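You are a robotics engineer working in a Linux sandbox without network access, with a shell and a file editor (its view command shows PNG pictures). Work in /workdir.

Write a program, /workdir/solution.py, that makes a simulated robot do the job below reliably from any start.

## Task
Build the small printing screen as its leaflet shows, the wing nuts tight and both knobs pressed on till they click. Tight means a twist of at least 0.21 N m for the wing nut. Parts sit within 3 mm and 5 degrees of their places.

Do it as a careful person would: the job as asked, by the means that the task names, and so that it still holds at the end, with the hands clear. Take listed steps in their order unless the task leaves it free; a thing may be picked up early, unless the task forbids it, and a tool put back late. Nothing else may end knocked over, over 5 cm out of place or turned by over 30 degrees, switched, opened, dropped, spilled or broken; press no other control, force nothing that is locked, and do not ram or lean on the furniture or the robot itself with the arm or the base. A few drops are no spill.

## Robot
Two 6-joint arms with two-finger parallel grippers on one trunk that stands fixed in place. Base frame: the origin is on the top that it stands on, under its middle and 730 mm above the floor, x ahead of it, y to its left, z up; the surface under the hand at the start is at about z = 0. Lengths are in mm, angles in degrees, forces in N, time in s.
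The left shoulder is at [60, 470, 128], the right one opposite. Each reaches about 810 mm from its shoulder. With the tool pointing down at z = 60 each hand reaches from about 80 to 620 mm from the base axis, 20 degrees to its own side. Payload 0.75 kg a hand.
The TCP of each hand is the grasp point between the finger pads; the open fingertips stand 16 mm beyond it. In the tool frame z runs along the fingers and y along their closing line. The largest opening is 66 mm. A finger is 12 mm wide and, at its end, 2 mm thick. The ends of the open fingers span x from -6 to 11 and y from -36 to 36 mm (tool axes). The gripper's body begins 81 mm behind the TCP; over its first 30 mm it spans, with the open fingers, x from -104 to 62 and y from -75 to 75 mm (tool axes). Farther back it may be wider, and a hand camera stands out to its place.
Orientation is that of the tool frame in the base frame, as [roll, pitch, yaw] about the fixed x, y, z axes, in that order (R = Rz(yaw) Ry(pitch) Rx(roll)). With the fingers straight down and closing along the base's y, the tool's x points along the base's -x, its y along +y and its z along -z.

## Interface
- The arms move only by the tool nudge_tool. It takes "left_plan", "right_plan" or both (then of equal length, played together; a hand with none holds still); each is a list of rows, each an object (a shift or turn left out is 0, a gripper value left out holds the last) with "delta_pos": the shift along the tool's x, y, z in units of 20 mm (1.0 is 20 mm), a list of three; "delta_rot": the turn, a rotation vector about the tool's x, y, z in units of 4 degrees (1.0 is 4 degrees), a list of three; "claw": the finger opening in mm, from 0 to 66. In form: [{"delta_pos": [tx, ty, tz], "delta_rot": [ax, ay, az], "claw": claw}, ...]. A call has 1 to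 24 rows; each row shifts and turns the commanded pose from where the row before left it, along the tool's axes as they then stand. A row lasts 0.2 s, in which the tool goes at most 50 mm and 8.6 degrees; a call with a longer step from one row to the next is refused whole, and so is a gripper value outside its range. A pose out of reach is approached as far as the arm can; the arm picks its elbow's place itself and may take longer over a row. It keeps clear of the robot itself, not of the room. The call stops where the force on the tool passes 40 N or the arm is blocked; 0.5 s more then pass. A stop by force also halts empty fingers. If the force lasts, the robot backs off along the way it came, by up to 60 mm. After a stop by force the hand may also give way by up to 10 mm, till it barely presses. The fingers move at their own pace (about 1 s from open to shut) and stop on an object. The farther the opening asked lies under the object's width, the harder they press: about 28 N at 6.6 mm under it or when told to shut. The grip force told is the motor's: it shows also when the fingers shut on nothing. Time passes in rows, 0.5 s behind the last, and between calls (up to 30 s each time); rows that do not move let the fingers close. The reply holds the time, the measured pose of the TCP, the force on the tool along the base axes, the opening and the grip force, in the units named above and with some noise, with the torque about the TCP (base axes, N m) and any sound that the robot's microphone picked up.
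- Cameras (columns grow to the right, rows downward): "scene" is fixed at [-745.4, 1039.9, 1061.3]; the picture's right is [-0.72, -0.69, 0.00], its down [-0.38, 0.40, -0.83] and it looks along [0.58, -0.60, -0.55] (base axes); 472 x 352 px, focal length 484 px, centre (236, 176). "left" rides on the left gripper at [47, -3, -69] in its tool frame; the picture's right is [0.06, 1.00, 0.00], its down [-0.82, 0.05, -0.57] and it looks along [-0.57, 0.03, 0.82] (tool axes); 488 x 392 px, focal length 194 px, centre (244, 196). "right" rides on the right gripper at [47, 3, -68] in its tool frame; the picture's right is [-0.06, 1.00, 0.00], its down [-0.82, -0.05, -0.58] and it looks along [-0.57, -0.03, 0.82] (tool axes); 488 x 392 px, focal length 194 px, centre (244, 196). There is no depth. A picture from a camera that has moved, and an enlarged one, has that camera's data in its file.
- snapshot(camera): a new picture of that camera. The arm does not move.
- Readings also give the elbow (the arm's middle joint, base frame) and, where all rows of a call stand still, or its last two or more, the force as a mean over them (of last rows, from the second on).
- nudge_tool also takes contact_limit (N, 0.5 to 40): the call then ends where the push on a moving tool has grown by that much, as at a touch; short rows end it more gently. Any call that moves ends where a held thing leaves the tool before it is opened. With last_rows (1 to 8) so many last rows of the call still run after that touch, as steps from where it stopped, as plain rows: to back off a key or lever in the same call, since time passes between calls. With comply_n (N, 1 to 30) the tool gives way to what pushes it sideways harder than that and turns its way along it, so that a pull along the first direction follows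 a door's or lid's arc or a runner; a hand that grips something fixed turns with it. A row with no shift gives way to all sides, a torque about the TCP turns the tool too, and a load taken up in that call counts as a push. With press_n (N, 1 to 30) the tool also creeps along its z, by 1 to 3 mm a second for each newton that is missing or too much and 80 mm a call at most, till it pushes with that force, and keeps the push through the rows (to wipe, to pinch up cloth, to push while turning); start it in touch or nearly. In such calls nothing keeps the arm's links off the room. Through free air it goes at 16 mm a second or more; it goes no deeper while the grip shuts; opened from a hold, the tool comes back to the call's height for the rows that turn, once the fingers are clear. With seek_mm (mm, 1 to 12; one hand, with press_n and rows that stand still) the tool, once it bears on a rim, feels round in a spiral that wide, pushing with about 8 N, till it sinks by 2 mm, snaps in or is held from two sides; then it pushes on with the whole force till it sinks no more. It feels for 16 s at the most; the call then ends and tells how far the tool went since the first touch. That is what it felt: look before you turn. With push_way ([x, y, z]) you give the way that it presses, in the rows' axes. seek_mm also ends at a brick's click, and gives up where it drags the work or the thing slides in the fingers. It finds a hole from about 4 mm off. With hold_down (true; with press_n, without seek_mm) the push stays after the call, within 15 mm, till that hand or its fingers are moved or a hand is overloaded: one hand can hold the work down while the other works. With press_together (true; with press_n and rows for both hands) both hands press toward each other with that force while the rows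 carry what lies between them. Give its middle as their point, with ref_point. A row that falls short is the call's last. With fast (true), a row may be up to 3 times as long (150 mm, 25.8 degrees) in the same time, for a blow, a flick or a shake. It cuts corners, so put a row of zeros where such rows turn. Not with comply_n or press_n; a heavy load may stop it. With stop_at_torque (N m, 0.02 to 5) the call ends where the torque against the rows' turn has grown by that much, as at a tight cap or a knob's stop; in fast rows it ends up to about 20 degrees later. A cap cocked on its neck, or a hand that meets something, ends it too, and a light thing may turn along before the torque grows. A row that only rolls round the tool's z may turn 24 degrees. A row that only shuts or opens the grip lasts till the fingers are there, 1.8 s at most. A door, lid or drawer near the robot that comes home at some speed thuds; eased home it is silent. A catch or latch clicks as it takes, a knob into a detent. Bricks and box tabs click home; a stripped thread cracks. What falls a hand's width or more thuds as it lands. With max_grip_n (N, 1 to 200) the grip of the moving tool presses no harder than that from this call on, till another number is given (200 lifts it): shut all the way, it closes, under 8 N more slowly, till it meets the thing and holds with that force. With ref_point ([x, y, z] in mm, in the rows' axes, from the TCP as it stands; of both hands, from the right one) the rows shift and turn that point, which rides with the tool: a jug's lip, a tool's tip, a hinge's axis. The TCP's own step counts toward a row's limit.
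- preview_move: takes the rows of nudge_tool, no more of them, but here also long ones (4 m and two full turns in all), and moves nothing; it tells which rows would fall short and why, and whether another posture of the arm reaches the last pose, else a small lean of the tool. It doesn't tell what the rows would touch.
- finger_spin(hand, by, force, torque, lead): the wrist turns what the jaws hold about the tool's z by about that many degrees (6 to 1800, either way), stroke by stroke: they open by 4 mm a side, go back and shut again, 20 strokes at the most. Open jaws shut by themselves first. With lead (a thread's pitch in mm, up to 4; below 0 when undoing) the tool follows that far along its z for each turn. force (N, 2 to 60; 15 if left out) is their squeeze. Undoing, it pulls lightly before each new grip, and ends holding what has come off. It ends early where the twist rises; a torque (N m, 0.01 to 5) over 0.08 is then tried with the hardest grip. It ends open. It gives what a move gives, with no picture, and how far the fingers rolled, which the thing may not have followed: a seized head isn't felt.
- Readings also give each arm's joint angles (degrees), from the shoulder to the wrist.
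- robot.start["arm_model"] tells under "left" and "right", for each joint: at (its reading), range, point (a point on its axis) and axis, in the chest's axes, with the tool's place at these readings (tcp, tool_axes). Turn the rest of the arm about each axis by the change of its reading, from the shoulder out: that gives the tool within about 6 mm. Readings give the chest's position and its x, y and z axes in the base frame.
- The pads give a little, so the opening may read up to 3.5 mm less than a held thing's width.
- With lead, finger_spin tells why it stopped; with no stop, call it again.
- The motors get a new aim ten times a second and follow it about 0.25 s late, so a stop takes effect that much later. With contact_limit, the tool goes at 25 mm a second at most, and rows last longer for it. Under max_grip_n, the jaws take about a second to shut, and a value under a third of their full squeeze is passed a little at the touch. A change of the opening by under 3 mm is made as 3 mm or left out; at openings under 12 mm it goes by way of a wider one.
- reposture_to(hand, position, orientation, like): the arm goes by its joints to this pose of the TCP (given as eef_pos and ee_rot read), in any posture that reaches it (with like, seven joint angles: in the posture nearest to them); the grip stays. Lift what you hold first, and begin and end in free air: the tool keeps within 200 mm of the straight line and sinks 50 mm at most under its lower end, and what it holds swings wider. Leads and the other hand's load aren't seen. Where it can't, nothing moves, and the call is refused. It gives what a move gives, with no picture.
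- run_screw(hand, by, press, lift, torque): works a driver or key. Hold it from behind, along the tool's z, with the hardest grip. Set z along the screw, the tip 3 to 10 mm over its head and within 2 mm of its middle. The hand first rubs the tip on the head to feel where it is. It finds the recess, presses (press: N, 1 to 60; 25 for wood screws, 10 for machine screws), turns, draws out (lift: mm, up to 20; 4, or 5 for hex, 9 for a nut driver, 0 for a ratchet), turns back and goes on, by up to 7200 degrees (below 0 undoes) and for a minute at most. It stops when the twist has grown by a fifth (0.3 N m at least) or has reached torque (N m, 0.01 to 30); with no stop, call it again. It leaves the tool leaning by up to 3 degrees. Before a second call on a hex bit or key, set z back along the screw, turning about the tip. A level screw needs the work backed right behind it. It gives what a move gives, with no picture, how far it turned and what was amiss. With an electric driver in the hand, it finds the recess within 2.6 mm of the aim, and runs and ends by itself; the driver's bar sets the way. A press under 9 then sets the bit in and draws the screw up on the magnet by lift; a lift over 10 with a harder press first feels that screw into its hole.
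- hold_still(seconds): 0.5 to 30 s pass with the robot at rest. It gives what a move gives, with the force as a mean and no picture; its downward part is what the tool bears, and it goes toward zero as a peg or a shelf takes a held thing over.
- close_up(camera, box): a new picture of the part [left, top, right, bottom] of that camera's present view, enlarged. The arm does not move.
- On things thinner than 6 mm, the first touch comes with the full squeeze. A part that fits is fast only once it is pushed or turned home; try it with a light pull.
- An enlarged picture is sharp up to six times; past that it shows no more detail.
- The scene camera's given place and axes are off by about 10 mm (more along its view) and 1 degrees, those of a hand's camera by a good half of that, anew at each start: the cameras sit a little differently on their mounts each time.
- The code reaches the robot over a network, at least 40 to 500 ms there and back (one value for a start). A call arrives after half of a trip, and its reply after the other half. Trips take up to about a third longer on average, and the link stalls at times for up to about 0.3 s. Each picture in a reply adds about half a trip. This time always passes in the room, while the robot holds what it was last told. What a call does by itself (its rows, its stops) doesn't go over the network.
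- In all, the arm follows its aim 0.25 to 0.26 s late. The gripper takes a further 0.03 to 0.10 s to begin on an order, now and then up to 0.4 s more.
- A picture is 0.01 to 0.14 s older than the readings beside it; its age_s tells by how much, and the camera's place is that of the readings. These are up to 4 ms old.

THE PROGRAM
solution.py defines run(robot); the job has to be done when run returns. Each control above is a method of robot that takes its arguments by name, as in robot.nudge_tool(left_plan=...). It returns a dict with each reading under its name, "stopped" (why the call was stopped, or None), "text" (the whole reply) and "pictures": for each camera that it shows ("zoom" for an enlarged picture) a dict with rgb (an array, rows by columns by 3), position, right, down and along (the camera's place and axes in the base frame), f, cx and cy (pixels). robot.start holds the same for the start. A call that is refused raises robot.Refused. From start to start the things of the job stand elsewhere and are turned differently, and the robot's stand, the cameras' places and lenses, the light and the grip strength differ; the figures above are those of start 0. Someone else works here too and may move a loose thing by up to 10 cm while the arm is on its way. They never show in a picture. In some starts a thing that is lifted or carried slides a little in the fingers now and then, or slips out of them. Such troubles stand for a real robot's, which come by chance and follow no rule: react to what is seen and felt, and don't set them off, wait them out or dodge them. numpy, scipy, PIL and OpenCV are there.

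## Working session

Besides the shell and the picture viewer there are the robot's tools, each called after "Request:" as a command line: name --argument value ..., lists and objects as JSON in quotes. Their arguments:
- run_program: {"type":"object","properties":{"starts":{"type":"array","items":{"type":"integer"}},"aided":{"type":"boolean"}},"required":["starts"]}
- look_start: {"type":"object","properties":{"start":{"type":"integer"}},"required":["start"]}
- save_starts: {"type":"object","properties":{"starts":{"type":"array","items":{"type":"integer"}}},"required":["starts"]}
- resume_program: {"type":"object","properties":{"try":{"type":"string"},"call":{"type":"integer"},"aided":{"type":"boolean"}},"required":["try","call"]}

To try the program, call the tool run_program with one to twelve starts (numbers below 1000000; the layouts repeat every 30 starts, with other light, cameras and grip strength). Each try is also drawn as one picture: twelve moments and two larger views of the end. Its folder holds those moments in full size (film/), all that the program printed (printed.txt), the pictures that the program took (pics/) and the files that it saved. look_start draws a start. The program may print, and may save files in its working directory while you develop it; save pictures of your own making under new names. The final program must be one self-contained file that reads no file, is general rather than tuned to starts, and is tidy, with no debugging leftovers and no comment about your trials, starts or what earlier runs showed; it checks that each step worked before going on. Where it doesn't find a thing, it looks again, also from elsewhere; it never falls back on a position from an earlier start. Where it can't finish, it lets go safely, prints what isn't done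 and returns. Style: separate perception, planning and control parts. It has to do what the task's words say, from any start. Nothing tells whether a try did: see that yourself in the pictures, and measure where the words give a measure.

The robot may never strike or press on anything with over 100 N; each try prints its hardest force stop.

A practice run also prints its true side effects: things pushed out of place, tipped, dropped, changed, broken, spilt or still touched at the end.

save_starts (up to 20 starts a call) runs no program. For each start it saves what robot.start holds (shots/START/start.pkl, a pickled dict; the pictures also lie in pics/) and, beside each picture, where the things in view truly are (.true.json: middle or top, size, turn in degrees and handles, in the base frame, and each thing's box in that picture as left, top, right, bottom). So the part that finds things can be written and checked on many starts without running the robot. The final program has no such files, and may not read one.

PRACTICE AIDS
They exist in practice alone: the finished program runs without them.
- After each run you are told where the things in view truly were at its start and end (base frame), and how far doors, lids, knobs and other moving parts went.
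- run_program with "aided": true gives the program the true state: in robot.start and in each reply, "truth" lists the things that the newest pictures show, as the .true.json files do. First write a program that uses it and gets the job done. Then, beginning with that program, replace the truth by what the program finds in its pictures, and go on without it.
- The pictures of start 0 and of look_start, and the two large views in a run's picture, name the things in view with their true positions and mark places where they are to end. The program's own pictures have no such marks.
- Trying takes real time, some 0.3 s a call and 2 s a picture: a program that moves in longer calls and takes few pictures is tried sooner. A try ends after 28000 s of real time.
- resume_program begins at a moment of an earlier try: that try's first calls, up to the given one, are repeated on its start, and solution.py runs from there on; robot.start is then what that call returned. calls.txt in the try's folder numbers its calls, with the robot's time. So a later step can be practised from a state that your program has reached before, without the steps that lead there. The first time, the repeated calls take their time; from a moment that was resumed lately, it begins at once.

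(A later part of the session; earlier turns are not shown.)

```bash
cd /workdir; python3 - <<'E'
import sys; sys.path.insert(0,'/workdir/dev')
from ed import *
sub('h_arm.py','RUN_UP = np.array([0.4, 0.8, 0.8, 0.7, 0.7, 0.7])','RUN_UP = np.array([0.3, 0.6, 0.6, 0.6, 0.6, 0.6])')
method('h_arm.py','settle','''
    def settle(self, goal, across, points=((0, 0, 0),), tries=14):
        """Runs up to a pose from above, learning the joints' lag, till these points of the tool are in line."""
        q, held_up = self.joints(goal), 0
        sinking = np.linalg.solve(jacobian(self.side, q), (0, 0, -6, 0, 0, 0))
        way, run_up = np.where(sinking < -0.15, -1, 1), np.clip(np.abs(sinking), RUN_UP, 1.3)
        for attempt in range(tries + 1):
            low = goal[2, 3] - self.tool[2, 3]
            miss = apply(goal, points) - apply(self.swung_up(self.tool, low), points)
            worst = max(np.linalg.norm(miss * (1, 1, 0.5), axis=1).max() / across, abs(low) / 2.5)
            if worst < 1 + attempt / 12 or attempt == tries:
                break
            held_up = (held_up + 1) * (attempt > 0 and low < -3.5)
            if held_up > 1:
                raise Blocked("the hand rests on something")
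            middle, half = self.slack(q)
            self.send([q + middle + way * (half - (2 * half + run_up) * t) for t in (1, 1, 0.5, 0)], rest=1)
            self.lag = np.clip(self.lag + (q - self.q) * max(0.8 / (attempt + 1) ** 0.8, 0.25), -0.9, 0.9)
        note('settled', attempt, worst, self.lag)
''')
method('h_arm.py','come_down','''
    def come_down(self, goal, across, clear=0.0, beyond=0.0):
        """Lowers the tool to a goal or a little beyond; from the height `clear` on it keeps to a straight line."""
        if clear > 7:
            self.settle(self.above(goal, clear), 1.8, tries=3)
            self.line(self.swung_up(goal, 4))
        self.settle(self.swung_up(goal, 4), across, tries=6)
        self.dip(self.tool[2, 3] - goal[2, 3] + beyond)
''')
f='i_skills.py'
sub(f,'''        arm.come_down(tool, 1.2, beyond=1.5 * grip.touch)
''','''        clear = part.blocks()[0][3] + 4 - apply(tool, fingertips(grip.opening))[:, 2].min()
        arm.come_down(tool, 1.8 if kind in BARS else 1.2, clear, 1.5 * grip.touch)
''')
sub(f,'arm.come_down(tool, 2.5, 7, 1.5)','arm.come_down(tool, 3.0, beyond=1.5)')
sub(f,'arm.come_down(tool, 1.8, 6, 1)','arm.come_down(tool, 1.8, 12, 1)')
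sub(f,'STEADYING_FORCE = 10.0\n','''STEADYING_FORCE = 10.0
PIN_SEARCH = ((0, 0), (0, 0), (0.9, 0), (-0.9, 0), (0, 0.8), (0, -0.8), (1.7, 0), (-1.7, 0))
''')
method(f,'aim','''
    def aim(self, seat):
        """Looks at the held part and its pins together; `seat` is its goal in the panel's frame.

        Returns that goal as this arm sees it.
        """
        kind, arm = self.part.kind, self.arm
        goal = self.scene.panel @ seat
        seated = goal @ inverse(self.held)
        view = shift(*-(17 if kind is KNOB else 14) * level_x(seated)) @ shift(z=kind.drop + 12) @ seated
        if kind in BARS or not self.room.reachable(self.side, view, 1):
            view = arm.above(seated, kind.drop + 22)
        self.travel(view)
        self.check_hold()
        now = arm.tool @ self.held
        if kind in BARS:
            end = pin_places(kind)[int(self.held[0, 0] > 0)]
            points = [apply(T @ shift(*end), WASHER.corners * (1.5, 1.5, 10)) for T in (now, goal)]
        else:
            points = [around(now, kind, 5), apply(goal, WASHER.corners * (1.2, 1.2, 5))]
        pictures = [arm.look(), arm.look_closely(np.vstack(points))]
        if not self.measure_hold(pictures):
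            raise Missed(f"the {kind.name} in the fingers can't be made out")
        self.measure_panel(pictures)
        goal = self.scene.panel @ seat
        hiding = self.things_before_panel([]) + [(part.kind.model, part.pose, -0.5) for part in self.scene.mounted()]
        hiding = [thing for thing in hiding if kind is not KNOB or thing[0] is not SHORT_BAR.model]
        fit = fit_model(pictures, kind.pins, goal, (0.05, 0.05, 0.1, 0.8, 0.8, 0.4), (1.5, 1, 0.6, 0.4), None, hiding)
        keep('pins', pictures[1], (kind.pins, fit.pose))
        note('pins', fit.quality, fit.count, pose_error(fit.pose, goal))
        return fit.pose if fit.quality > 0.5 else goal
''')
sub(f,'''class Hand:''','''def level_x(tool):
    """The level direction from the fingers toward the camera's side."""
    return unit(tool[:3, 0] * (1, 1, 0))


class Hand:''')
method(f,'set_on_pins','''
    def set_on_pins(self, goal):
        """Lines the held part up just above the pins and dips it onto them."""
        arm, kind = self.arm, self.part.kind
        entry = shift(z=kind.drop) @ goal @ inverse(self.held)
        pins = apply(self.held, pin_places(kind))
        arm.line(arm.swung_up(entry, 9))
        arm.settle(arm.swung_up(entry, 6 if kind in (NUT, KNOB) else 5), 0.7 if kind in BARS else 0.45, pins)
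        arm.dip(self.heights_over(goal).mean() - kind.drop + (1 if kind is NUT else 5))
        note('dipped', pose_error(arm.tool @ self.held, goal), 'ahead', level_x(arm.tool) @ (arm.tool @ self.held - goal)[:3, 3])
''')
method(f,'seat_bar','''
    def ends_over(self, goal):
        """How high the ends of a bar between the open fingers are over its goal."""
        kind = self.part.kind
        ends = pin_places(kind)
        hanging = [(0, 0), (9, 9), (9, 0), (0, 9)] + [(18, 18), (18, 0), (0, 18)] * (kind is LONG_BAR)
        starts = [goal @ pose(rot_y(np.degrees(b - a) / (2 * ends[0, 0])), (0, 0, (a + b) / 2)) for a, b in hanging]
        picture = self.arm.look()
        fit = best_fit([picture], kind.model, starts, (1.5, 1.5, 2, 3, 3, 3), (3, 2, 1.2, 0.7, 0.4))
        keep('ends', picture, (kind.model, fit.pose))
        note('ends', fit.quality, (apply(fit.pose, ends) - apply(goal, ends))[:, 2])
        return (apply(fit.pose, ends) - apply(goal, ends))[:, 2]

    def seat_bar(self, goal):
        """Lets a bar slide down its studs, shifted outward and along so that the laps' shoulders clear each other."""
        arm = self.arm
        outward = unit((goal[:3, 3] - self.scene.panel[:3, 3]) * (1, 1, 0))
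        if self.part.kind is LONG_BAR:
            self.slide_to(goal, 14)
        height = self.heights_over(goal).mean()
        height, along = 4 if self.part.kind is LONG_BAR and height < 16.5 else height, 0
        for attempt in range(5):
            self.slide_to(shift(*3.0 * outward) @ goal @ shift(x=along), height)
            arm.set_grip(self.width + 12)
            ends = self.ends_over(goal)
            if ends.max() < 3.5:
                return True
            along = 3.0 * (np.sign(ends[1] - ends[0]) if abs(ends[1] - ends[0]) > 4 else (-1) ** attempt)
            self.slide_to(goal, height)
            arm.set_grip(0)
        return False
''')
method(f,'mount','''
    def mount(self, index, seat):
        """Puts the held part on the seat with this index; `seat` is its goal in the panel's frame."""
        part, scene, arm = self.part, self.scene, self.arm
        for ahead, aside in PIN_SEARCH:
            goal, x = self.aim(seat), level_x(arm.tool)
            goal = shift(*ahead * (1.7 if part.kind in BARS else 1) * x + aside * np.cross(UP, x)) @ goal
            note('offset', ahead, aside)
            self.set_on_pins(goal)
            if self.bring_home(goal):
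                break
            arm.line(arm.above(arm.tool, part.kind.drop + 8 - self.heights_over(goal).min()))
        else:
            raise Missed(f"a {part.kind.name} did not go on")
        arm.relax()
        self.release()
        part.seat = index
        part.pose = levelled(part.pose) if part.kind is NUT else scene.seat_pose(part.kind, index)
        self.rise()
        if not self.sits_right(part):
            part.seat, part.fast = None, False
            raise Missed(f"a {part.kind.name} does not sit right")
        part.fast |= part.kind in (*BARS, WASHER)
''')
method(f,'find_nut','''
    def find_nut(self, nut, tool):
        """Turns the open hand to a pose's heading and measures the nut from there."""
        arm = self.arm
        turn = solve_joints(self.side, tool)[5] - solve_joints(self.side, arm.tool)[5]
        if abs(turn) > 3 and arm.roll(turn):
            raise Blocked("the hand can't turn back")
        picture, others = arm.look_closely(around(nut.pose, NUT, 11)), self.scene.blockers([nut])
        spread, search = (1, 1, 12, 4, 4, 2), (4, 2.5, 1.5, 0.8, 0.4)
        fit = fit_model([picture], NUT.model, nut.pose, spread, search, None, others)
        if fit.quality < 0.7:
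            places = [(0, 0)] + list(rectangle(3, 3))
            starts = [shift(*place) @ nut.pose @ pose(rot_z(yaw)) for place in places for yaw in range(0, 180, 20)]
            fit = max(fit, best_fit([picture], NUT.model, starts, spread, search, others), key=lambda fit: fit.quality)
        keep('nut', picture, (NUT.model, fit.pose))
        note('nut', fit.quality, fit.count, pose_error(fit.pose, nut.pose))
        if fit.quality < 0.45:
            raise Missed("a wing nut is not on its stud")
        nut.pose = levelled(fit.pose)
''')
sub(f,'''            arm.come_down(tool, 0.7 * across, 10)''','''            arm.come_down(tool, 0.7 * across, min(-miss[2], 22))''')
method(f,'turn_with','''
    def turn_with(self, nut, action):
        """Does something with the fingers shut on a nut, and keeps track of how far that has turned."""
        arm = self.arm
        arm.set_grip(0)
        before = arm.q[5]
        result = action()
        angle = arm.q[5] - before
        nut.pose = shift(z=-angle / 360) @ nut.pose @ pose(rot_z(-angle))
        note('turned', angle, arm.gap, arm.torque, arm.reply[self.side + "_contact_force"])
        if arm.in_step:
            arm.relax()
        arm.set_grip(44)
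        if not arm.in_step:
            arm.sync()
        return result
''')
E
python3 dev/build.py dev/wrap.py; python3 -c "import ast;ast.parse(open('/workdir/solution.py').read())"
```

```text
(no output)
```

Request:
run_program --starts '[0,1,2,3]'

```text
start 0: the program ran to its end; ended at 1288 s after 1173 calls; force stops 0; side effects: none; picture: runs/044_start0/film.png
truly, at the start (base frame, mm): stencil panel middle [302.0, 39.0, 15.0], turned -86.0 degrees; long frame bar middle [410.0, 227.0, 10.0], turned 0.0 degrees; short frame bar middle [203.0, -177.0, 16.0], turned 25.0 degrees; long frame bar middle [355.0, 299.0, 10.0], turned 2.0 degrees; short frame bar middle [498.0, -103.0, 16.0], turned 93.0 degrees; washer middle [257.0, 419.0, 18.0], turned -126.0 degrees; washer middle [349.0, 426.0, 18.0], turned -126.0 degrees; washer middle [314.0, 378.0, 18.0], turned -126.0 degrees; lifting knob middle [287.0, -350.0, 15.0], turned 67.0 degrees; lifting knob middle [447.0, -238.0, 15.0], turned -149.0 degrees; wing nut middle [398.0, -145.0, 7.0], turned 154.0 degrees; wing nut middle [415.0, -447.0, 7.0], turned 91.0 degrees; wing nut middle [341.0, -263.0, 7.0], turned -162.0 degrees; washer rest middle [303.0, 422.0, 9.0], turned -126.0 degrees; screen leaflet middle [661.0, 40.0, 133.0], turned -88.0 degrees; can middle [450.0, 568.0, 68.0], turned -90.0 degrees
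truly, at the end (base frame, mm): stencil panel middle [306.0, 41.0, 15.0], turned -85.0 degrees; long frame bar middle [392.0, 50.0, 12.0], turned -84.0 degrees; short frame bar middle [319.0, -85.0, 26.0], turned 7.0 degrees; long frame bar middle [220.0, 34.0, 12.0], turned -84.0 degrees; short frame bar middle [484.0, -17.0, 16.0], turned 93.0 degrees; washer middle [349.0, 426.0, 18.0], turned -126.0 degrees; washer middle [314.0, 378.0, 18.0], turned -126.0 degrees; lifting knob middle [287.0, -350.0, 15.0], turned 67.0 degrees; lifting knob middle [447.0, -238.0, 15.0], turned -149.0 degrees; wing nut middle [398.0, -145.0, 7.0], turned 154.0 degrees; wing nut middle [490.0, -345.0, 7.0], turned 163.0 degrees; wing nut middle [415.0, -447.0, 7.0], turned 91.0 degrees; wing nut middle [341.0, -263.0, 7.0], turned -162.0 degrees; washer rest middle [303.0, 422.0, 9.0], turned -126.0 degrees; can middle [450.0, 568.0, 68.0], turned -90.0 degrees; calico middle [298.0, 623.0, 1.0], its own corners [[214.0, 711.0, 1.0], [209.0, 544.0, 1.0], [376.0, 537.0, 1.0], [382.0, 704.0, 1.0]], 100% lying open
truly, parts that move: glue can nozzle slides from 0 (shut) to 3 (open) mm: -0 at the start, -0 to -0 on the way, -0 at the end
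Trying again: a part slipped out of the fingers.
Trying again: stopped in row 3 (right hand): the held thing left the tool; the commanded pose is now the measured one.
Trying again: stopped in row 8 (right hand): the held thing left the tool; the commanded pose is now the measured one.
Trying again: the hand rests on something.
Trying again: a short bar is not where it was.
Trying again: the hand rests on something.
Trying again: the hand rests on something.
Trying again: the hand rests on something.
Trying again: stopped in row 8 (right hand): the held thing left the tool; the commanded pose is now the measured one.
Not done: 2 of the short bars.
Not done: 4 of the washers.
Not done: 4 of the wing nuts.
Not done: 2 of the knobs.

start 1: the program ran to its end; ended at 1630 s after 1339 calls; force stops 0; side effects: none; picture: runs/044_start1/film.png
truly, at the start (base frame, mm): stencil panel middle [253.0, -48.0, 15.0], turned -18.0 degrees; long frame bar middle [388.0, 299.0, 10.0], turned 169.0 degrees; short frame bar middle [202.0, -291.0, 16.0], turned 180.0 degrees; long frame bar middle [407.0, 186.0, 10.0], turned 172.0 degrees; short frame bar middle [468.0, 25.0, 16.0], turned -98.0 degrees; washer middle [399.0, 446.0, 18.0], turned -78.0 degrees; washer middle [411.0, 387.0, 18.0], turned -78.0 degrees; washer middle [467.0, 460.0, 18.0], turned -78.0 degrees; washer middle [480.0, 401.0, 18.0], turned -78.0 degrees; lifting knob middle [461.0, -185.0, 15.0], turned 7.0 degrees; lifting knob middle [563.0, -261.0, 15.0], turned -51.0 degrees; wing nut middle [347.0, -389.0, 7.0], turned 57.0 degrees; wing nut middle [383.0, -460.0, 7.0], turned 63.0 degrees; wing nut middle [299.0, -220.0, 7.0], turned -147.0 degrees; wing nut middle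 [434.0, -265.0, 7.0], turned -170.0 degrees; screen leaflet middle [667.0, 31.0, 133.0], turned -94.0 degrees
truly, at the end (base frame, mm): stencil panel middle [312.0, 3.0, 15.0], turned -11.0 degrees; long frame bar middle [330.0, 88.0, 12.0], turned 169.0 degrees; short frame bar middle [426.0, -18.0, 18.0], turned -101.0 degrees; long frame bar middle [295.0, -81.0, 12.0], turned -11.0 degrees; short frame bar middle [199.0, 25.0, 18.0], turned -101.0 degrees; washer middle [409.0, -104.0, 23.0], turned -141.0 degrees; washer middle [218.0, 139.0, 1.0], turned 121.0 degrees; washer middle [215.0, 110.0, 23.0], turned 76.0 degrees; washer middle [182.0, -59.0, 23.0], turned 162.0 degrees; lifting knob middle [461.0, -185.0, 15.0], turned 7.0 degrees; lifting knob middle [563.0, -261.0, 15.0], turned -51.0 degrees; wing nut middle [347.0, -389.0, 7.0], turned 57.0 degrees; wing nut middle [383.0, -460.0, 7.0], turned 63.0 degrees; wing nut middle [299.0, -220.0, 7.0], turned -147.0 degrees; wing nut middle [434.0, -265.0, 7.0], turned -170.0 degrees; washer rest middle [439.0, 424.0, 9.0], turned -78.0 degrees
truly, parts that move: glue can nozzle slides from 0 (shut) to 3 (open) mm: -0 at the start, -0 to -0 on the way, -0 at the end
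Trying again: a washer does not sit right.
Trying again: a move would fall short.
Trying again: no washer is in sight and within reach.
Trying again: no washer is in sight and within reach.
Trying again: a move would fall short.
Trying again: no washer is in sight and within reach.
Trying again: no washer is in sight and within reach.
Not done: 1 of the washers.
Not done: 4 of the wing nuts.
Not done: 2 of the knobs.

start 2: the program ran to its end; ended at 1977 s after 1587 calls; force stops 0; side effects: none; picture: runs/044_start2/film.png
truly, at the start (base frame, mm): stencil panel middle [264.0, 31.0, 15.0], turned -180.0 degrees; long frame bar middle [398.0, 215.0, 10.0], turned -5.0 degrees; short frame bar middle [340.0, -186.0, 16.0], turned 11.0 degrees; long frame bar middle [410.0, 284.0, 10.0], turned 2.0 degrees; short frame bar middle [212.0, -263.0, 16.0], turned 3.0 degrees; washer middle [332.0, 446.0, 18.0], turned -95.0 degrees; washer middle [327.0, 386.0, 18.0], turned -95.0 degrees; washer middle [402.0, 440.0, 18.0], turned -95.0 degrees; washer middle [396.0, 380.0, 18.0], turned -95.0 degrees; lifting knob middle [247.0, -379.0, 15.0], turned -110.0 degrees; lifting knob middle [352.0, -273.0, 15.0], turned -95.0 degrees; wing nut middle [444.0, -80.0, 7.0], turned 176.0 degrees; wing nut middle [578.0, -270.0, 7.0], turned 162.0 degrees; wing nut middle [418.0, -475.0, 7.0], turned -128.0 degrees; wing nut middle [310.0, -398.0, 7.0], turned -99.0 degrees; washer rest middle [364.0, 413.0, 9.0], turned -95.0 degrees
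truly, at the end (base frame, mm): stencil panel middle [301.0, 40.0, 15.0], turned 180.0 degrees; long frame bar middle [300.0, -46.0, 12.0], turned 0.0 degrees; short frame bar middle [417.0, 40.0, 18.0], turned 90.0 degrees; long frame bar middle [301.0, 127.0, 12.0], turned 0.0 degrees; short frame bar middle [184.0, 41.0, 18.0], turned 90.0 degrees; washer middle [417.0, 126.0, 26.0], turned -176.0 degrees; washer middle [185.0, 127.0, 23.0], turned -177.0 degrees; washer middle [417.0, 126.0, 23.0], turned -19.0 degrees; lifting knob middle [247.0, -379.0, 15.0], turned -110.0 degrees; lifting knob middle [352.0, -273.0, 15.0], turned -95.0 degrees; wing nut middle [444.0, -80.0, 7.0], turned 176.0 degrees; wing nut middle [578.0, -270.0, 7.0], turned 162.0 degrees; wing nut middle [418.0, -475.0, 7.0], turned -128.0 degrees; wing nut middle [310.0, -398.0, 7.0], turned -99.0 degrees; glue can nozzle middle [450.0, 568.0, 147.0], slid to -0.0 (shut 0.0, open 3.0); washer rest middle [364.0, 413.0, 9.0], turned -95.0 degrees
truly, parts that move: glue can nozzle slides from 0 (shut) to 3 (open) mm: -0 at the start, -0 to -0 on the way, -0 at the end
Trying again: a long bar does not sit right.
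Trying again: a long bar does not sit right.
Trying again: a short bar is not where it was.
Trying again: a washer does not sit right.
Trying again: no washer is in sight and within reach.
Trying again: no washer is in sight and within reach.
Trying again: no washer is in sight and within reach.
Trying again: no washer is in sight and within reach.
Trying again: no washer is in sight and within reach.
Trying again: no washer is in sight and within reach.
Trying again: no washer is in sight and within reach.
Not done: 1 of the washers.
Not done: 4 of the wing nuts.
Not done: 2 of the knobs.

start 3: the program ran to its end; ended at 1798 s after 1733 calls; force stops 0; side effects: none; picture: runs/044_start3/film.png
truly, at the start (base frame, mm): stencil panel middle [267.0, 51.0, 15.0], turned 6.0 degrees; long frame bar middle [390.0, 232.0, 10.0], turned -3.0 degrees; short frame bar middle [469.0, 38.0, 16.0], turned -85.0 degrees; long frame bar middle [378.0, 302.0, 10.0], turned 171.0 degrees; short frame bar middle [361.0, -487.0, 16.0], turned 151.0 degrees; washer middle [394.0, 457.0, 18.0], turned -85.0 degrees; washer middle [398.0, 398.0, 18.0], turned -85.0 degrees; washer middle [463.0, 463.0, 18.0], turned -85.0 degrees; washer middle [468.0, 403.0, 18.0], turned -85.0 degrees; lifting knob middle [266.0, -354.0, 15.0], turned -50.0 degrees; lifting knob middle [204.0, -122.0, 15.0], turned 140.0 degrees; wing nut middle [339.0, -205.0, 7.0], turned -34.0 degrees; wing nut middle [206.0, -298.0, 7.0], turned 162.0 degrees; wing nut middle [462.0, -241.0, 7.0], turned 111.0 degrees; wing nut middle [327.0, -277.0, 7.0], turned 152.0 degrees; washer rest middle [431.0, 430.0, 9.0], turned -85.0 degrees
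truly, at the end (base frame, mm): stencil panel middle [290.0, 20.0, 15.0], turned -1.0 degrees; long frame bar middle [288.0, -66.0, 12.0], turned -1.0 degrees; short frame bar middle [406.0, 18.0, 18.0], turned -91.0 degrees; long frame bar middle [291.0, 106.0, 12.0], turned 179.0 degrees; short frame bar middle [174.0, 22.0, 18.0], turned -91.0 degrees; washer middle [173.0, -64.0, 23.0], turned 131.0 degrees; washer middle [408.0, 104.0, 23.0], turned -165.0 degrees; washer middle [175.0, 108.0, 25.0], turned -161.0 degrees; washer middle [166.0, 119.0, 23.0], turned -160.0 degrees; lifting knob middle [266.0, -354.0, 15.0], turned -50.0 degrees; lifting knob middle [204.0, -159.0, 13.0], turned -176.0 degrees; wing nut middle [339.0, -205.0, 7.0], turned -34.0 degrees; wing nut middle [206.0, -298.0, 7.0], turned 162.0 degrees; wing nut middle [462.0, -241.0, 7.0], turned 111.0 degrees; wing nut middle [327.0, -277.0, 7.0], turned 152.0 degrees; washer rest middle [431.0, 430.0, 9.0], turned -85.0 degrees
truly, parts that move: glue can nozzle slides from 0 (shut) to 3 (open) mm: -0 at the start, -0 to -0 on the way, -0 at the end
Trying again: a long bar does not sit right.
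Trying again: a short bar did not go on.
Trying again: a washer does not sit right.
Trying again: a washer does not sit right.
Trying again: no washer is in sight and within reach.
Trying again: no washer is in sight and within reach.
Trying again: no washer is in sight and within reach.
Trying again: a move would fall short.
Trying again: no washer is in sight and within reach.
Trying again: a move would fall short.
Trying again: no washer is in sight and within reach.
Not done: 2 of the washers.
Not done: 4 of the wing nuts.
Not done: 2 of the knobs.
```

```bash
cd /workdir; dev/n.sh 044_start0 140 620 140 | grep -v " pins 0.0\|survey\|again\|offset 0 0" | head -120
```

```text
150 transfer left long bar [356.9 296.4 11.2] tilt 0.25 -> 1 [218.8 30.6 2] 0.0 cost 1.41 leans 180.0 179.75
154 check long bar 0.96 284 [-0.9 0.3 -1.1 -0.1 -0.1 0]
156 settled 1 0.87 [-0.1 0.2 -0.3 -0 0.1 -0.1]
157 settled 0 0.62 [-0.1 0.2 -0.3 -0 0.1 -0.1]
158 at grip [-0.1 1.6 0.7 -0 -0 0]
159 gripped 27.1 28.2 [-0.1 1.5 0.7 -0 -0.1 0.1]
165 hold 0.95 480 [-0.5 -0.2 0 0.1 -0 -0.2]
165 panel 0.95 222 [0.2 -0.5 0.2 -0.4 -0 -0.3]
170 settled 2 0.51 [-0 -0 -0.2 -0.1 0 -0]
171 dipped [-0.3 0.4 24.9 0.1 0 0] ahead 0.37
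171 hold 0.95 279 [0.2 0 -0.1 -0.1 0.1 -0]
171 on pins [-3.5 -2.9] 0.25
173 slid 14 [-0.4 -0.5 14.6 0.1 -0.1 0.1]
174 slid 4 [1.1 -0.4 6 0.1 -0.1 0.2]
175 ends 0.98 [0.3 0.7]
180 panel 0.88 221 [0.1 -0.3 -0.3 -0.3 0.1 0.2]
180 check long bar 0.94 275 [0 -0.4 1 -0 0 0]
180 sits True 0.38 [1.1 1] 0.34
180 transfer left long bar [411.9 223.9 10.1] tilt 1.24 -> 0 [390.8 41.6 1.5] 0.31 cost 2.04 leans 180.0 178.81
186 check long bar 0.96 282 [-2 0.7 -0 0.2 -0.5 0]
188 settled 1 0.68 [0.1 -0 -0.3 0 0.4 0.1]
189 settled 0 0.43 [0.1 -0 -0.3 0 0.4 0.1]
190 at grip [-0.3 -1.1 -0.2 -0.2 -0 0.3]
191 gripped 27.1 28.8 [-0.1 -1.1 0.8 -0.4 -0.2 0.4]
197 hold 0.97 455 [-1.9 -0.3 4.2 0.1 0.6 -0.2]
197 panel 0.94 184 [-1.2 0.6 0.4 -0.2 0.3 0]
204 settled 4 1.21 [-0 -0 -0.3 -0.1 0.1 -0]
205 dipped [0 0.5 23.7 0.4 0.3 0] ahead 0.48
205 hold 0.97 261 [0.2 -0 -0 -0.1 0.1 0]
205 on pins [-5.4 -3.5] 0.57
207 slid 14 [0.1 -0.5 18.2 -0.1 0.1 0]
208 slid 18.2 [-1.7 -1.5 20.4 0.1 0.2 -0.2]
209 ends 0.96 [0.6 0.6]
213 panel 0.93 195 [1.1 -0.4 0.4 -0 -0.1 -0.2]
213 check long bar 0.95 274 [0 -0.2 0.1 -0.1 -0.1 -0]
213 sits True 0.22 [0.3 -0.1] 0.24
219 transfer right short bar [203.9 -179.4 18] tilt 0.22 -> 0 [312.5 -79.8 2.4] 0.1 cost 2.77 leans 180.0 179.77
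223 check short bar 0.9 311 [-0.6 -0.7 -0.5 0.1 0.1 0]
225 settled 1 0.92 [-0 0.2 -0.2 -0.2 0.1 0]
226 settled 0 0.79 [-0 0.2 -0.2 -0.2 0.1 0]
227 at grip [-1.6 0.2 1.1 0.2 -0 0.1]
228 gripped 27.0 28.0 [-1.5 0.9 1.8 0.6 -0.1 -0.1]
234 hold 0.84 582 [0 0.6 0 -0.6 -0.1 0.1]
234 panel 0.96 130 [-0.4 -0.9 0.8 0.1 0.1 0.1]
240 settled 3 1.21 [-0.1 0.1 -0.4 -0.2 0.2 -0]
241 dipped [0.4 0.6 16 0.1 0.1 -0] ahead -0.46
241 hold 0.88 293 [-0.1 -0 -0.1 0.4 -3.6 -0.3]
241 on pins [3.2 -7.5] 3.43
244 hold 0.84 574 [-0.3 0 0.1 -0.1 -0 0]
244 panel 0.98 128 [0.3 -0.1 0.9 0.1 0 -0.1]
249 settled 2 0.95 [-0 -0.1 -0.1 -0.1 0 0]
250 dipped [-0.7 -1.1 14 -0.4 0.2 0.1] ahead 0.77
250 hold 0.89 293 [0.2 -0 -0 0.1 0 -0]
250 on pins [-4.4 -3.8] 0.49
252 slid 14.08 [-1.8 1 13.4 0.2 0.1 0.2]
253 ends 0.88 [1 10.9]
255 slid 14.08 [1.2 -0.4 16 0.2 -0 0.1]
257 slid 14.08 [-1.7 2.3 15.9 0.3 -0.3 0]
258 ends 0.89 [1 11]
260 slid 14.08 [0.6 -0.4 16.4 0 -0 -0]
262 slid 14.08 [-2.7 2.9 16.3 0.3 -0.1 0]
263 ends 0.88 [1.2 11.2]
265 slid 14.08 [0.5 -0.9 15.5 0.1 -0.1 -0.2]
267 slid 14.08 [-2.2 2.3 15.5 0.3 -0.1 0.2]
268 ends 0.86 [1.6 10.6]
270 slid 14.08 [0.3 -0.4 15.2 0.1 -0.1 0.1]
272 slid 14.08 [-2.7 2.6 15.1 0.3 0.1 0.1]
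273 ends 0.89 [1.3 10.8]
275 slid 14.08 [0.9 0.4 16.2 0.2 -0 -0.1]
278 hold 0.89 568 [1 -0 10.3 0.3 3.3 -0.2]
278 panel 0.96 135 [-0.3 -0.4 0.8 0 -0.1 0]
278 offset 0.9 0
285 settled 4 0.68 [-0.1 0.1 -0.3 -0.1 -0 -0.1]
286 dipped [0.5 -0.7 14.1 -0.2 0.6 -0.1] ahead -0.44
286 hold 0.89 290 [0.4 0.1 -0.2 -0.2 -0.3 -0]
286 on pins [-4.4 -3.4] 0.23
288 slid 14.31 [0.2 1 14 -0 -0.1 0.1]
289 ends 0.9 [1.1 11.2]
291 slid 14.31 [1.2 0.6 16 0.3 -0.1 0.1]
293 slid 14.31 [-2.1 3.8 15.9 0.4 -0.1 0.2]
294 ends 0.89 [1 11.1]
296 slid 14.31 [1.1 0.3 15.3 0.1 -0.1 0.3]
298 slid 14.31 [-1.2 2.8 15.4 0.2 0 0.6]
299 ends 0.91 [0.9 11.2]
301 slid 14.31 [0.7 0.4 14.4 0.4 0 -0.1]
303 slid 14.31 [-2.7 0.9 14.7 -0.2 0.3 0.4]
304 ends 0.92 [1.4 11]
306 slid 14.31 [1.6 1.7 16 0.3 -0.5 0.3]
308 slid 14.31 [-1.2 3.8 17 0.4 0 0.5]
309 ends 0.92 [1.2 11.3]
311 slid 14.31 [1.7 0.9 15.3 0.5 -0.1 -0]
314 SETBACK a part slipped out of the fingers
388 transfer right short bar [314.7 -79.3 25.3] tilt 3.02 -> 0 [315.1 -79 2] 0.0 cost 3.3 leans 180.0 176.98
393 check short bar 0.87 304 [-0.6 -0.4 -0.1 -0 0.3 0]
395 settled 1 0.36 [-0 0.1 -0.2 -0 0.2 0.1]
396 settled 0 0.41 [-0 0.1 -0.2 -0 0.2 0.1]
397 at grip [-0.7 0.5 1.9 0.4 -0.2 0.3]
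398 gripped 27.0 28.0 [-1 0.6 1.9 0.5 -0.1 0.2]
402 hold 0.84 570 [-0.4 0.6 0.5 -0.5 0 -0.2]
402 panel 0.97 127 [-1.2 -1.1 0.7 0 0 -0.1]
409 settled 4 0.88 [-0.1 -0 -0.4 -0 0.2 -0.1]
410 dipped [-1 -1.2 12.9 -1 0.5 0.1] ahead 1.11
410 hold 0.9 296 [0.1 -0 -0.1 0.2 -0 -0.1]
410 on pins [-6 -4.4] 1.3
412 slid 12.99 [-0.7 1.9 13.1 -0.2 0.1 0.1]
413 ends 0.9 [0.9 11.1]
415 slid 12.99 [1.3 1 15.8 0.3 -0.2 0.2]
417 slid 12.99 [-1.9 4.3 15.9 0.5 -0.1 0.3]
418 ends 0.91 [1.2 11]
420 slid 12.99 [0.6 0.8 16.3 0 -0.1 0.1]
422 slid 12.99 [-2.3 3.7 16.1 0.5 -0.2 0.2]
423 ends 0.89 [1.2 11.1]
425 slid 12.99 [1.7 0.4 15.7 0.1 -0.1 0]
427 slid 12.99 [-1.5 3.2 15.7 0.1 -0.1 0.2]
428 ends 0.9 [0.8 10.9]
430 slid 12.99 [0.6 -0.8 13.1 -0 -0.1 -0.1]
432 slid 12.99 [-2.2 1 13.2 -0.1 0.2 0.2]
433 ends 0.89 [1.1 11]
435 slid 12.99 [1 1.9 16 0.2 -0.4 0]
438 hold 0.9 551 [1 -0 9.6 0.3 3.6 -0.3]
```

```bash
cd /workdir; python3 dev/ks.py 044_start0 250 280 ends; dev/n.sh 044_start0 438 1200 140 | grep -v " pins 0.0\|survey\|again\|offset 0 0\|settled\|slid\| panel" | head -70;  awk '$1>=250 && $1<=264' runs/044_start0/replies.txt | cut -c1-170
```

```text
5
438 hold 0.9 551 [1 -0 9.6 0.3 3.6 -0.3]
444 dipped [0 0 15.6 -0.2 0.4 -0.2] ahead -0.01
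444 hold 0.9 280 [0.9 0.1 -0.3 -0.1 2.9 0.3]
444 on pins [-7.3 2.6] 3.29
447 hold 0.83 557 [-0.1 0.1 0.1 -0.5 0.2 0.2]
447 offset 0.9 0
453 dipped [-0.6 -1.6 12.9 -0.8 0.3 -0.3] ahead 0.73
453 hold 0.91 282 [0.1 -0.1 -0.1 0.5 -0.6 -0.2]
453 on pins [-4.9 -5.4] 1.31
456 ends 0.91 [1.9 10.3]
461 ends 0.9 [1.9 10.5]
466 ends 0.87 [1.5 10.4]
470 SETBACK stopped in row 3 (right hand): the held thing left the tool; the commanded pose is now the measured one
506 view blocked a pose is out of reach
544 transfer right short bar [316.3 -80.5 18.4] tilt 0.21 -> 0 [315.3 -80 2] 0.0 cost 5.4 leans 180.0 179.79
549 check short bar 0.91 308 [0.5 0.6 1 0.2 0.2 -0.1]
553 at grip [0.1 0.9 0.4 0.1 0.2 -0.3]
554 gripped 27.0 28.1 [-0.3 1 0.5 0.2 0.3 -0.3]
556 SETBACK stopped in row 8 (right hand): the held thing left the tool; the commanded pose is now the measured one
635 transfer right short bar [498.3 -106.3 17.9] tilt 0.64 -> 0 [315.1 -80.5 2] 0.0 cost 6.05 leans 180.0 179.36
640 check short bar 0.9 307 [1.5 -0.9 -1.8 0.7 0.4 0.4]
645 at grip [-1.3 -1.8 -2.7 -0.1 0.6 -0]
646 gripped 27.0 28.0 [-1 -1.7 -0.9 0 0.4 -0]
652 hold 0.87 566 [0.3 0.7 0.2 -0.7 -0 0.6]
657 SETBACK the hand rests on something
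662 hold 0.9 285 [0.4 -0.1 -0.7 1.3 1.5 -0.5]
665 put 1 [2.2 -0.8 0.3 0 -0.1 -0.2] tilt 0.23
742 transfer right short bar [497.1 -105.1 17.3] tilt 0.54 -> 0 [314.7 -79.5 2] 0.0 cost 7.76 leans 180.0 179.46
749 check short bar 0.49 317 [-8.2 1.7 -1.2 0 0.3 0.2]
749 SETBACK a short bar is not where it was
784 view blocked a pose is out of reach
822 transfer right short bar [484.7 -12 16.8] tilt 0.29 -> 0 [315.8 -79.6 2] 0.0 cost 17.15 leans 158.0 157.92
827 check short bar 0.92 294 [1 -1.2 -0.9 0.2 0.2 0.2]
832 at grip [-1.2 -0.6 1 0.4 -0.4 -0.3]
833 gripped 27.0 28.1 [-1.4 -0.7 0.9 0.5 -0.4 -0.4]
839 hold 0.9 553 [0.8 0.5 -0.2 0.2 0.1 0.1]
844 SETBACK the hand rests on something
849 hold 0.89 278 [-1.4 -0.1 0.4 1.1 0.1 0.2]
853 put 1 [-0.6 0.8 -1.8 -0.1 0.1 -0.1] tilt 0.33
932 transfer right short bar [485.4 -14.6 17.8] tilt 0.46 -> 0 [317 -77.9 2] 0.0 cost 17.14 leans 158.0 157.57
939 check short bar 0.85 303 [0.6 -0.3 -1.8 0.3 0.4 0.2]
944 at grip [0.2 -0.2 -0.7 -0.2 -0.1 -0.2]
945 gripped 27.0 28.0 [0.2 -0.1 -0.6 -0.2 -0.1 -0.2]
951 hold 0.87 559 [-1.3 0.6 -0.2 0 -0.2 -0.1]
956 SETBACK the hand rests on something
961 hold 0.82 276 [0.2 -0.2 -0.6 1 1.4 0.1]
965 put 1 [0.8 0.5 0.1 -0.1 0.1 -0.2] tilt 0.08
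1043 transfer right short bar [484 -13.8 16.9] tilt 0.31 -> 0 [316.7 -77.1 2] 0.0 cost 17.42 leans 168.0 167.81
1050 check short bar 0.9 313 [0.7 -0.1 -0.7 0.3 0.3 0]
1055 at grip [1 0.3 1.9 0.3 -0.3 -0]
1056 gripped 27.0 28.3 [1.2 0.5 3.1 0.6 -0.7 -0]
1062 hold 0.86 584 [-1.3 0.8 0.3 -0.6 -0.4 0.6]
1067 SETBACK the hand rests on something
1073 hold 0.87 296 [0.4 -0.4 -0.9 1.4 1.3 -0.3]
1077 put 1 [0.4 1.7 -0.2 0.1 -0.2 -0.1] tilt 0.17
1115 view blocked a pose is out of reach
1153 transfer right short bar [485.8 -14.3 16.8] tilt 0.22 -> 0 [318.1 -76.7 2] 0.0 cost 19.01 leans 158.0 158.04
1160 check short bar 0.9 296 [-0.1 -0.7 -0.9 -0.2 0.3 -0]
1164 at grip [-1 0.2 -0.4 0.2 0 0.1]
1165 gripped 27.0 28.0 [-0.3 0.6 1.6 0.4 -0.4 0]
1167 SETBACK stopped in row 8 (right hand): the held thing left the tool; the commanded pose is now the measured one
250 nudge r t=290.4 n=2  p=[315.3, -77.7, 33.0] F=[-3.4, -3.3, -0.2] M=[0.11, -0.13, 0.01] gap=27.0 28.1 
252 nudge r t=292.0 n=3  p=[314.6, -78.8, 32.3] F=[5.0, 7.8, -2.2] M=[-0.13, 0.14, -0.02] gap=27.0 28.2 
253 nudge r t=293.2 n=2  p=[316.5, -80.3, 32.7] F=[3.4, 5.1, -2.3] M=[0.1, -0.08, 0.0] gap=39.0 0.0 
255 nudge r t=294.6 n=3  p=[317.3, -77.2, 35.0] F=[-3.9, -6.1, 0.1] M=[0.18, -0.04, -0.01] gap=39.0 0.1 
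256 nudge r t=295.8 n=2  p=[317.5, -77.2, 35.0] F=[-3.1, -4.9, 2.1] M=[0.08, 0.07, 0.02] gap=27.0 28.0 
257 nudge r t=297.0 n=3  p=[317.5, -77.3, 34.9] F=[0.3, 2.4, 6.7] M=[-0.01, 0.03, -0.03] gap=27.0 28.1 
258 nudge r t=298.2 n=2  p=[318.6, -80.7, 33.2] F=[0.4, 1.0, 1.7] M=[-0.1, 0.12, -0.07] gap=39.0 0.1 
260 nudge r t=299.6 n=3  p=[316.7, -77.1, 35.4] F=[-4.5, -5.1, -0.1] M=[0.18, -0.06, -0.01] gap=39.0 0.0 
261 nudge r t=300.8 n=2  p=[316.6, -76.8, 35.4] F=[-1.2, -3.3, 1.9] M=[-0.08, -0.02, 0.01] gap=27.0 27.5 
262 nudge r t=302.0 n=3  p=[316.6, -76.8, 35.3] F=[1.9, 3.9, 9.4] M=[-0.25, 0.27, -0.01] gap=27.0 27.8 
263 nudge r t=303.2 n=2  p=[320.1, -80.3, 34.2] F=[-0.9, -1.1, 1.6] M=[-0.04, 0.11, -0.01] gap=39.0 0.1 
```

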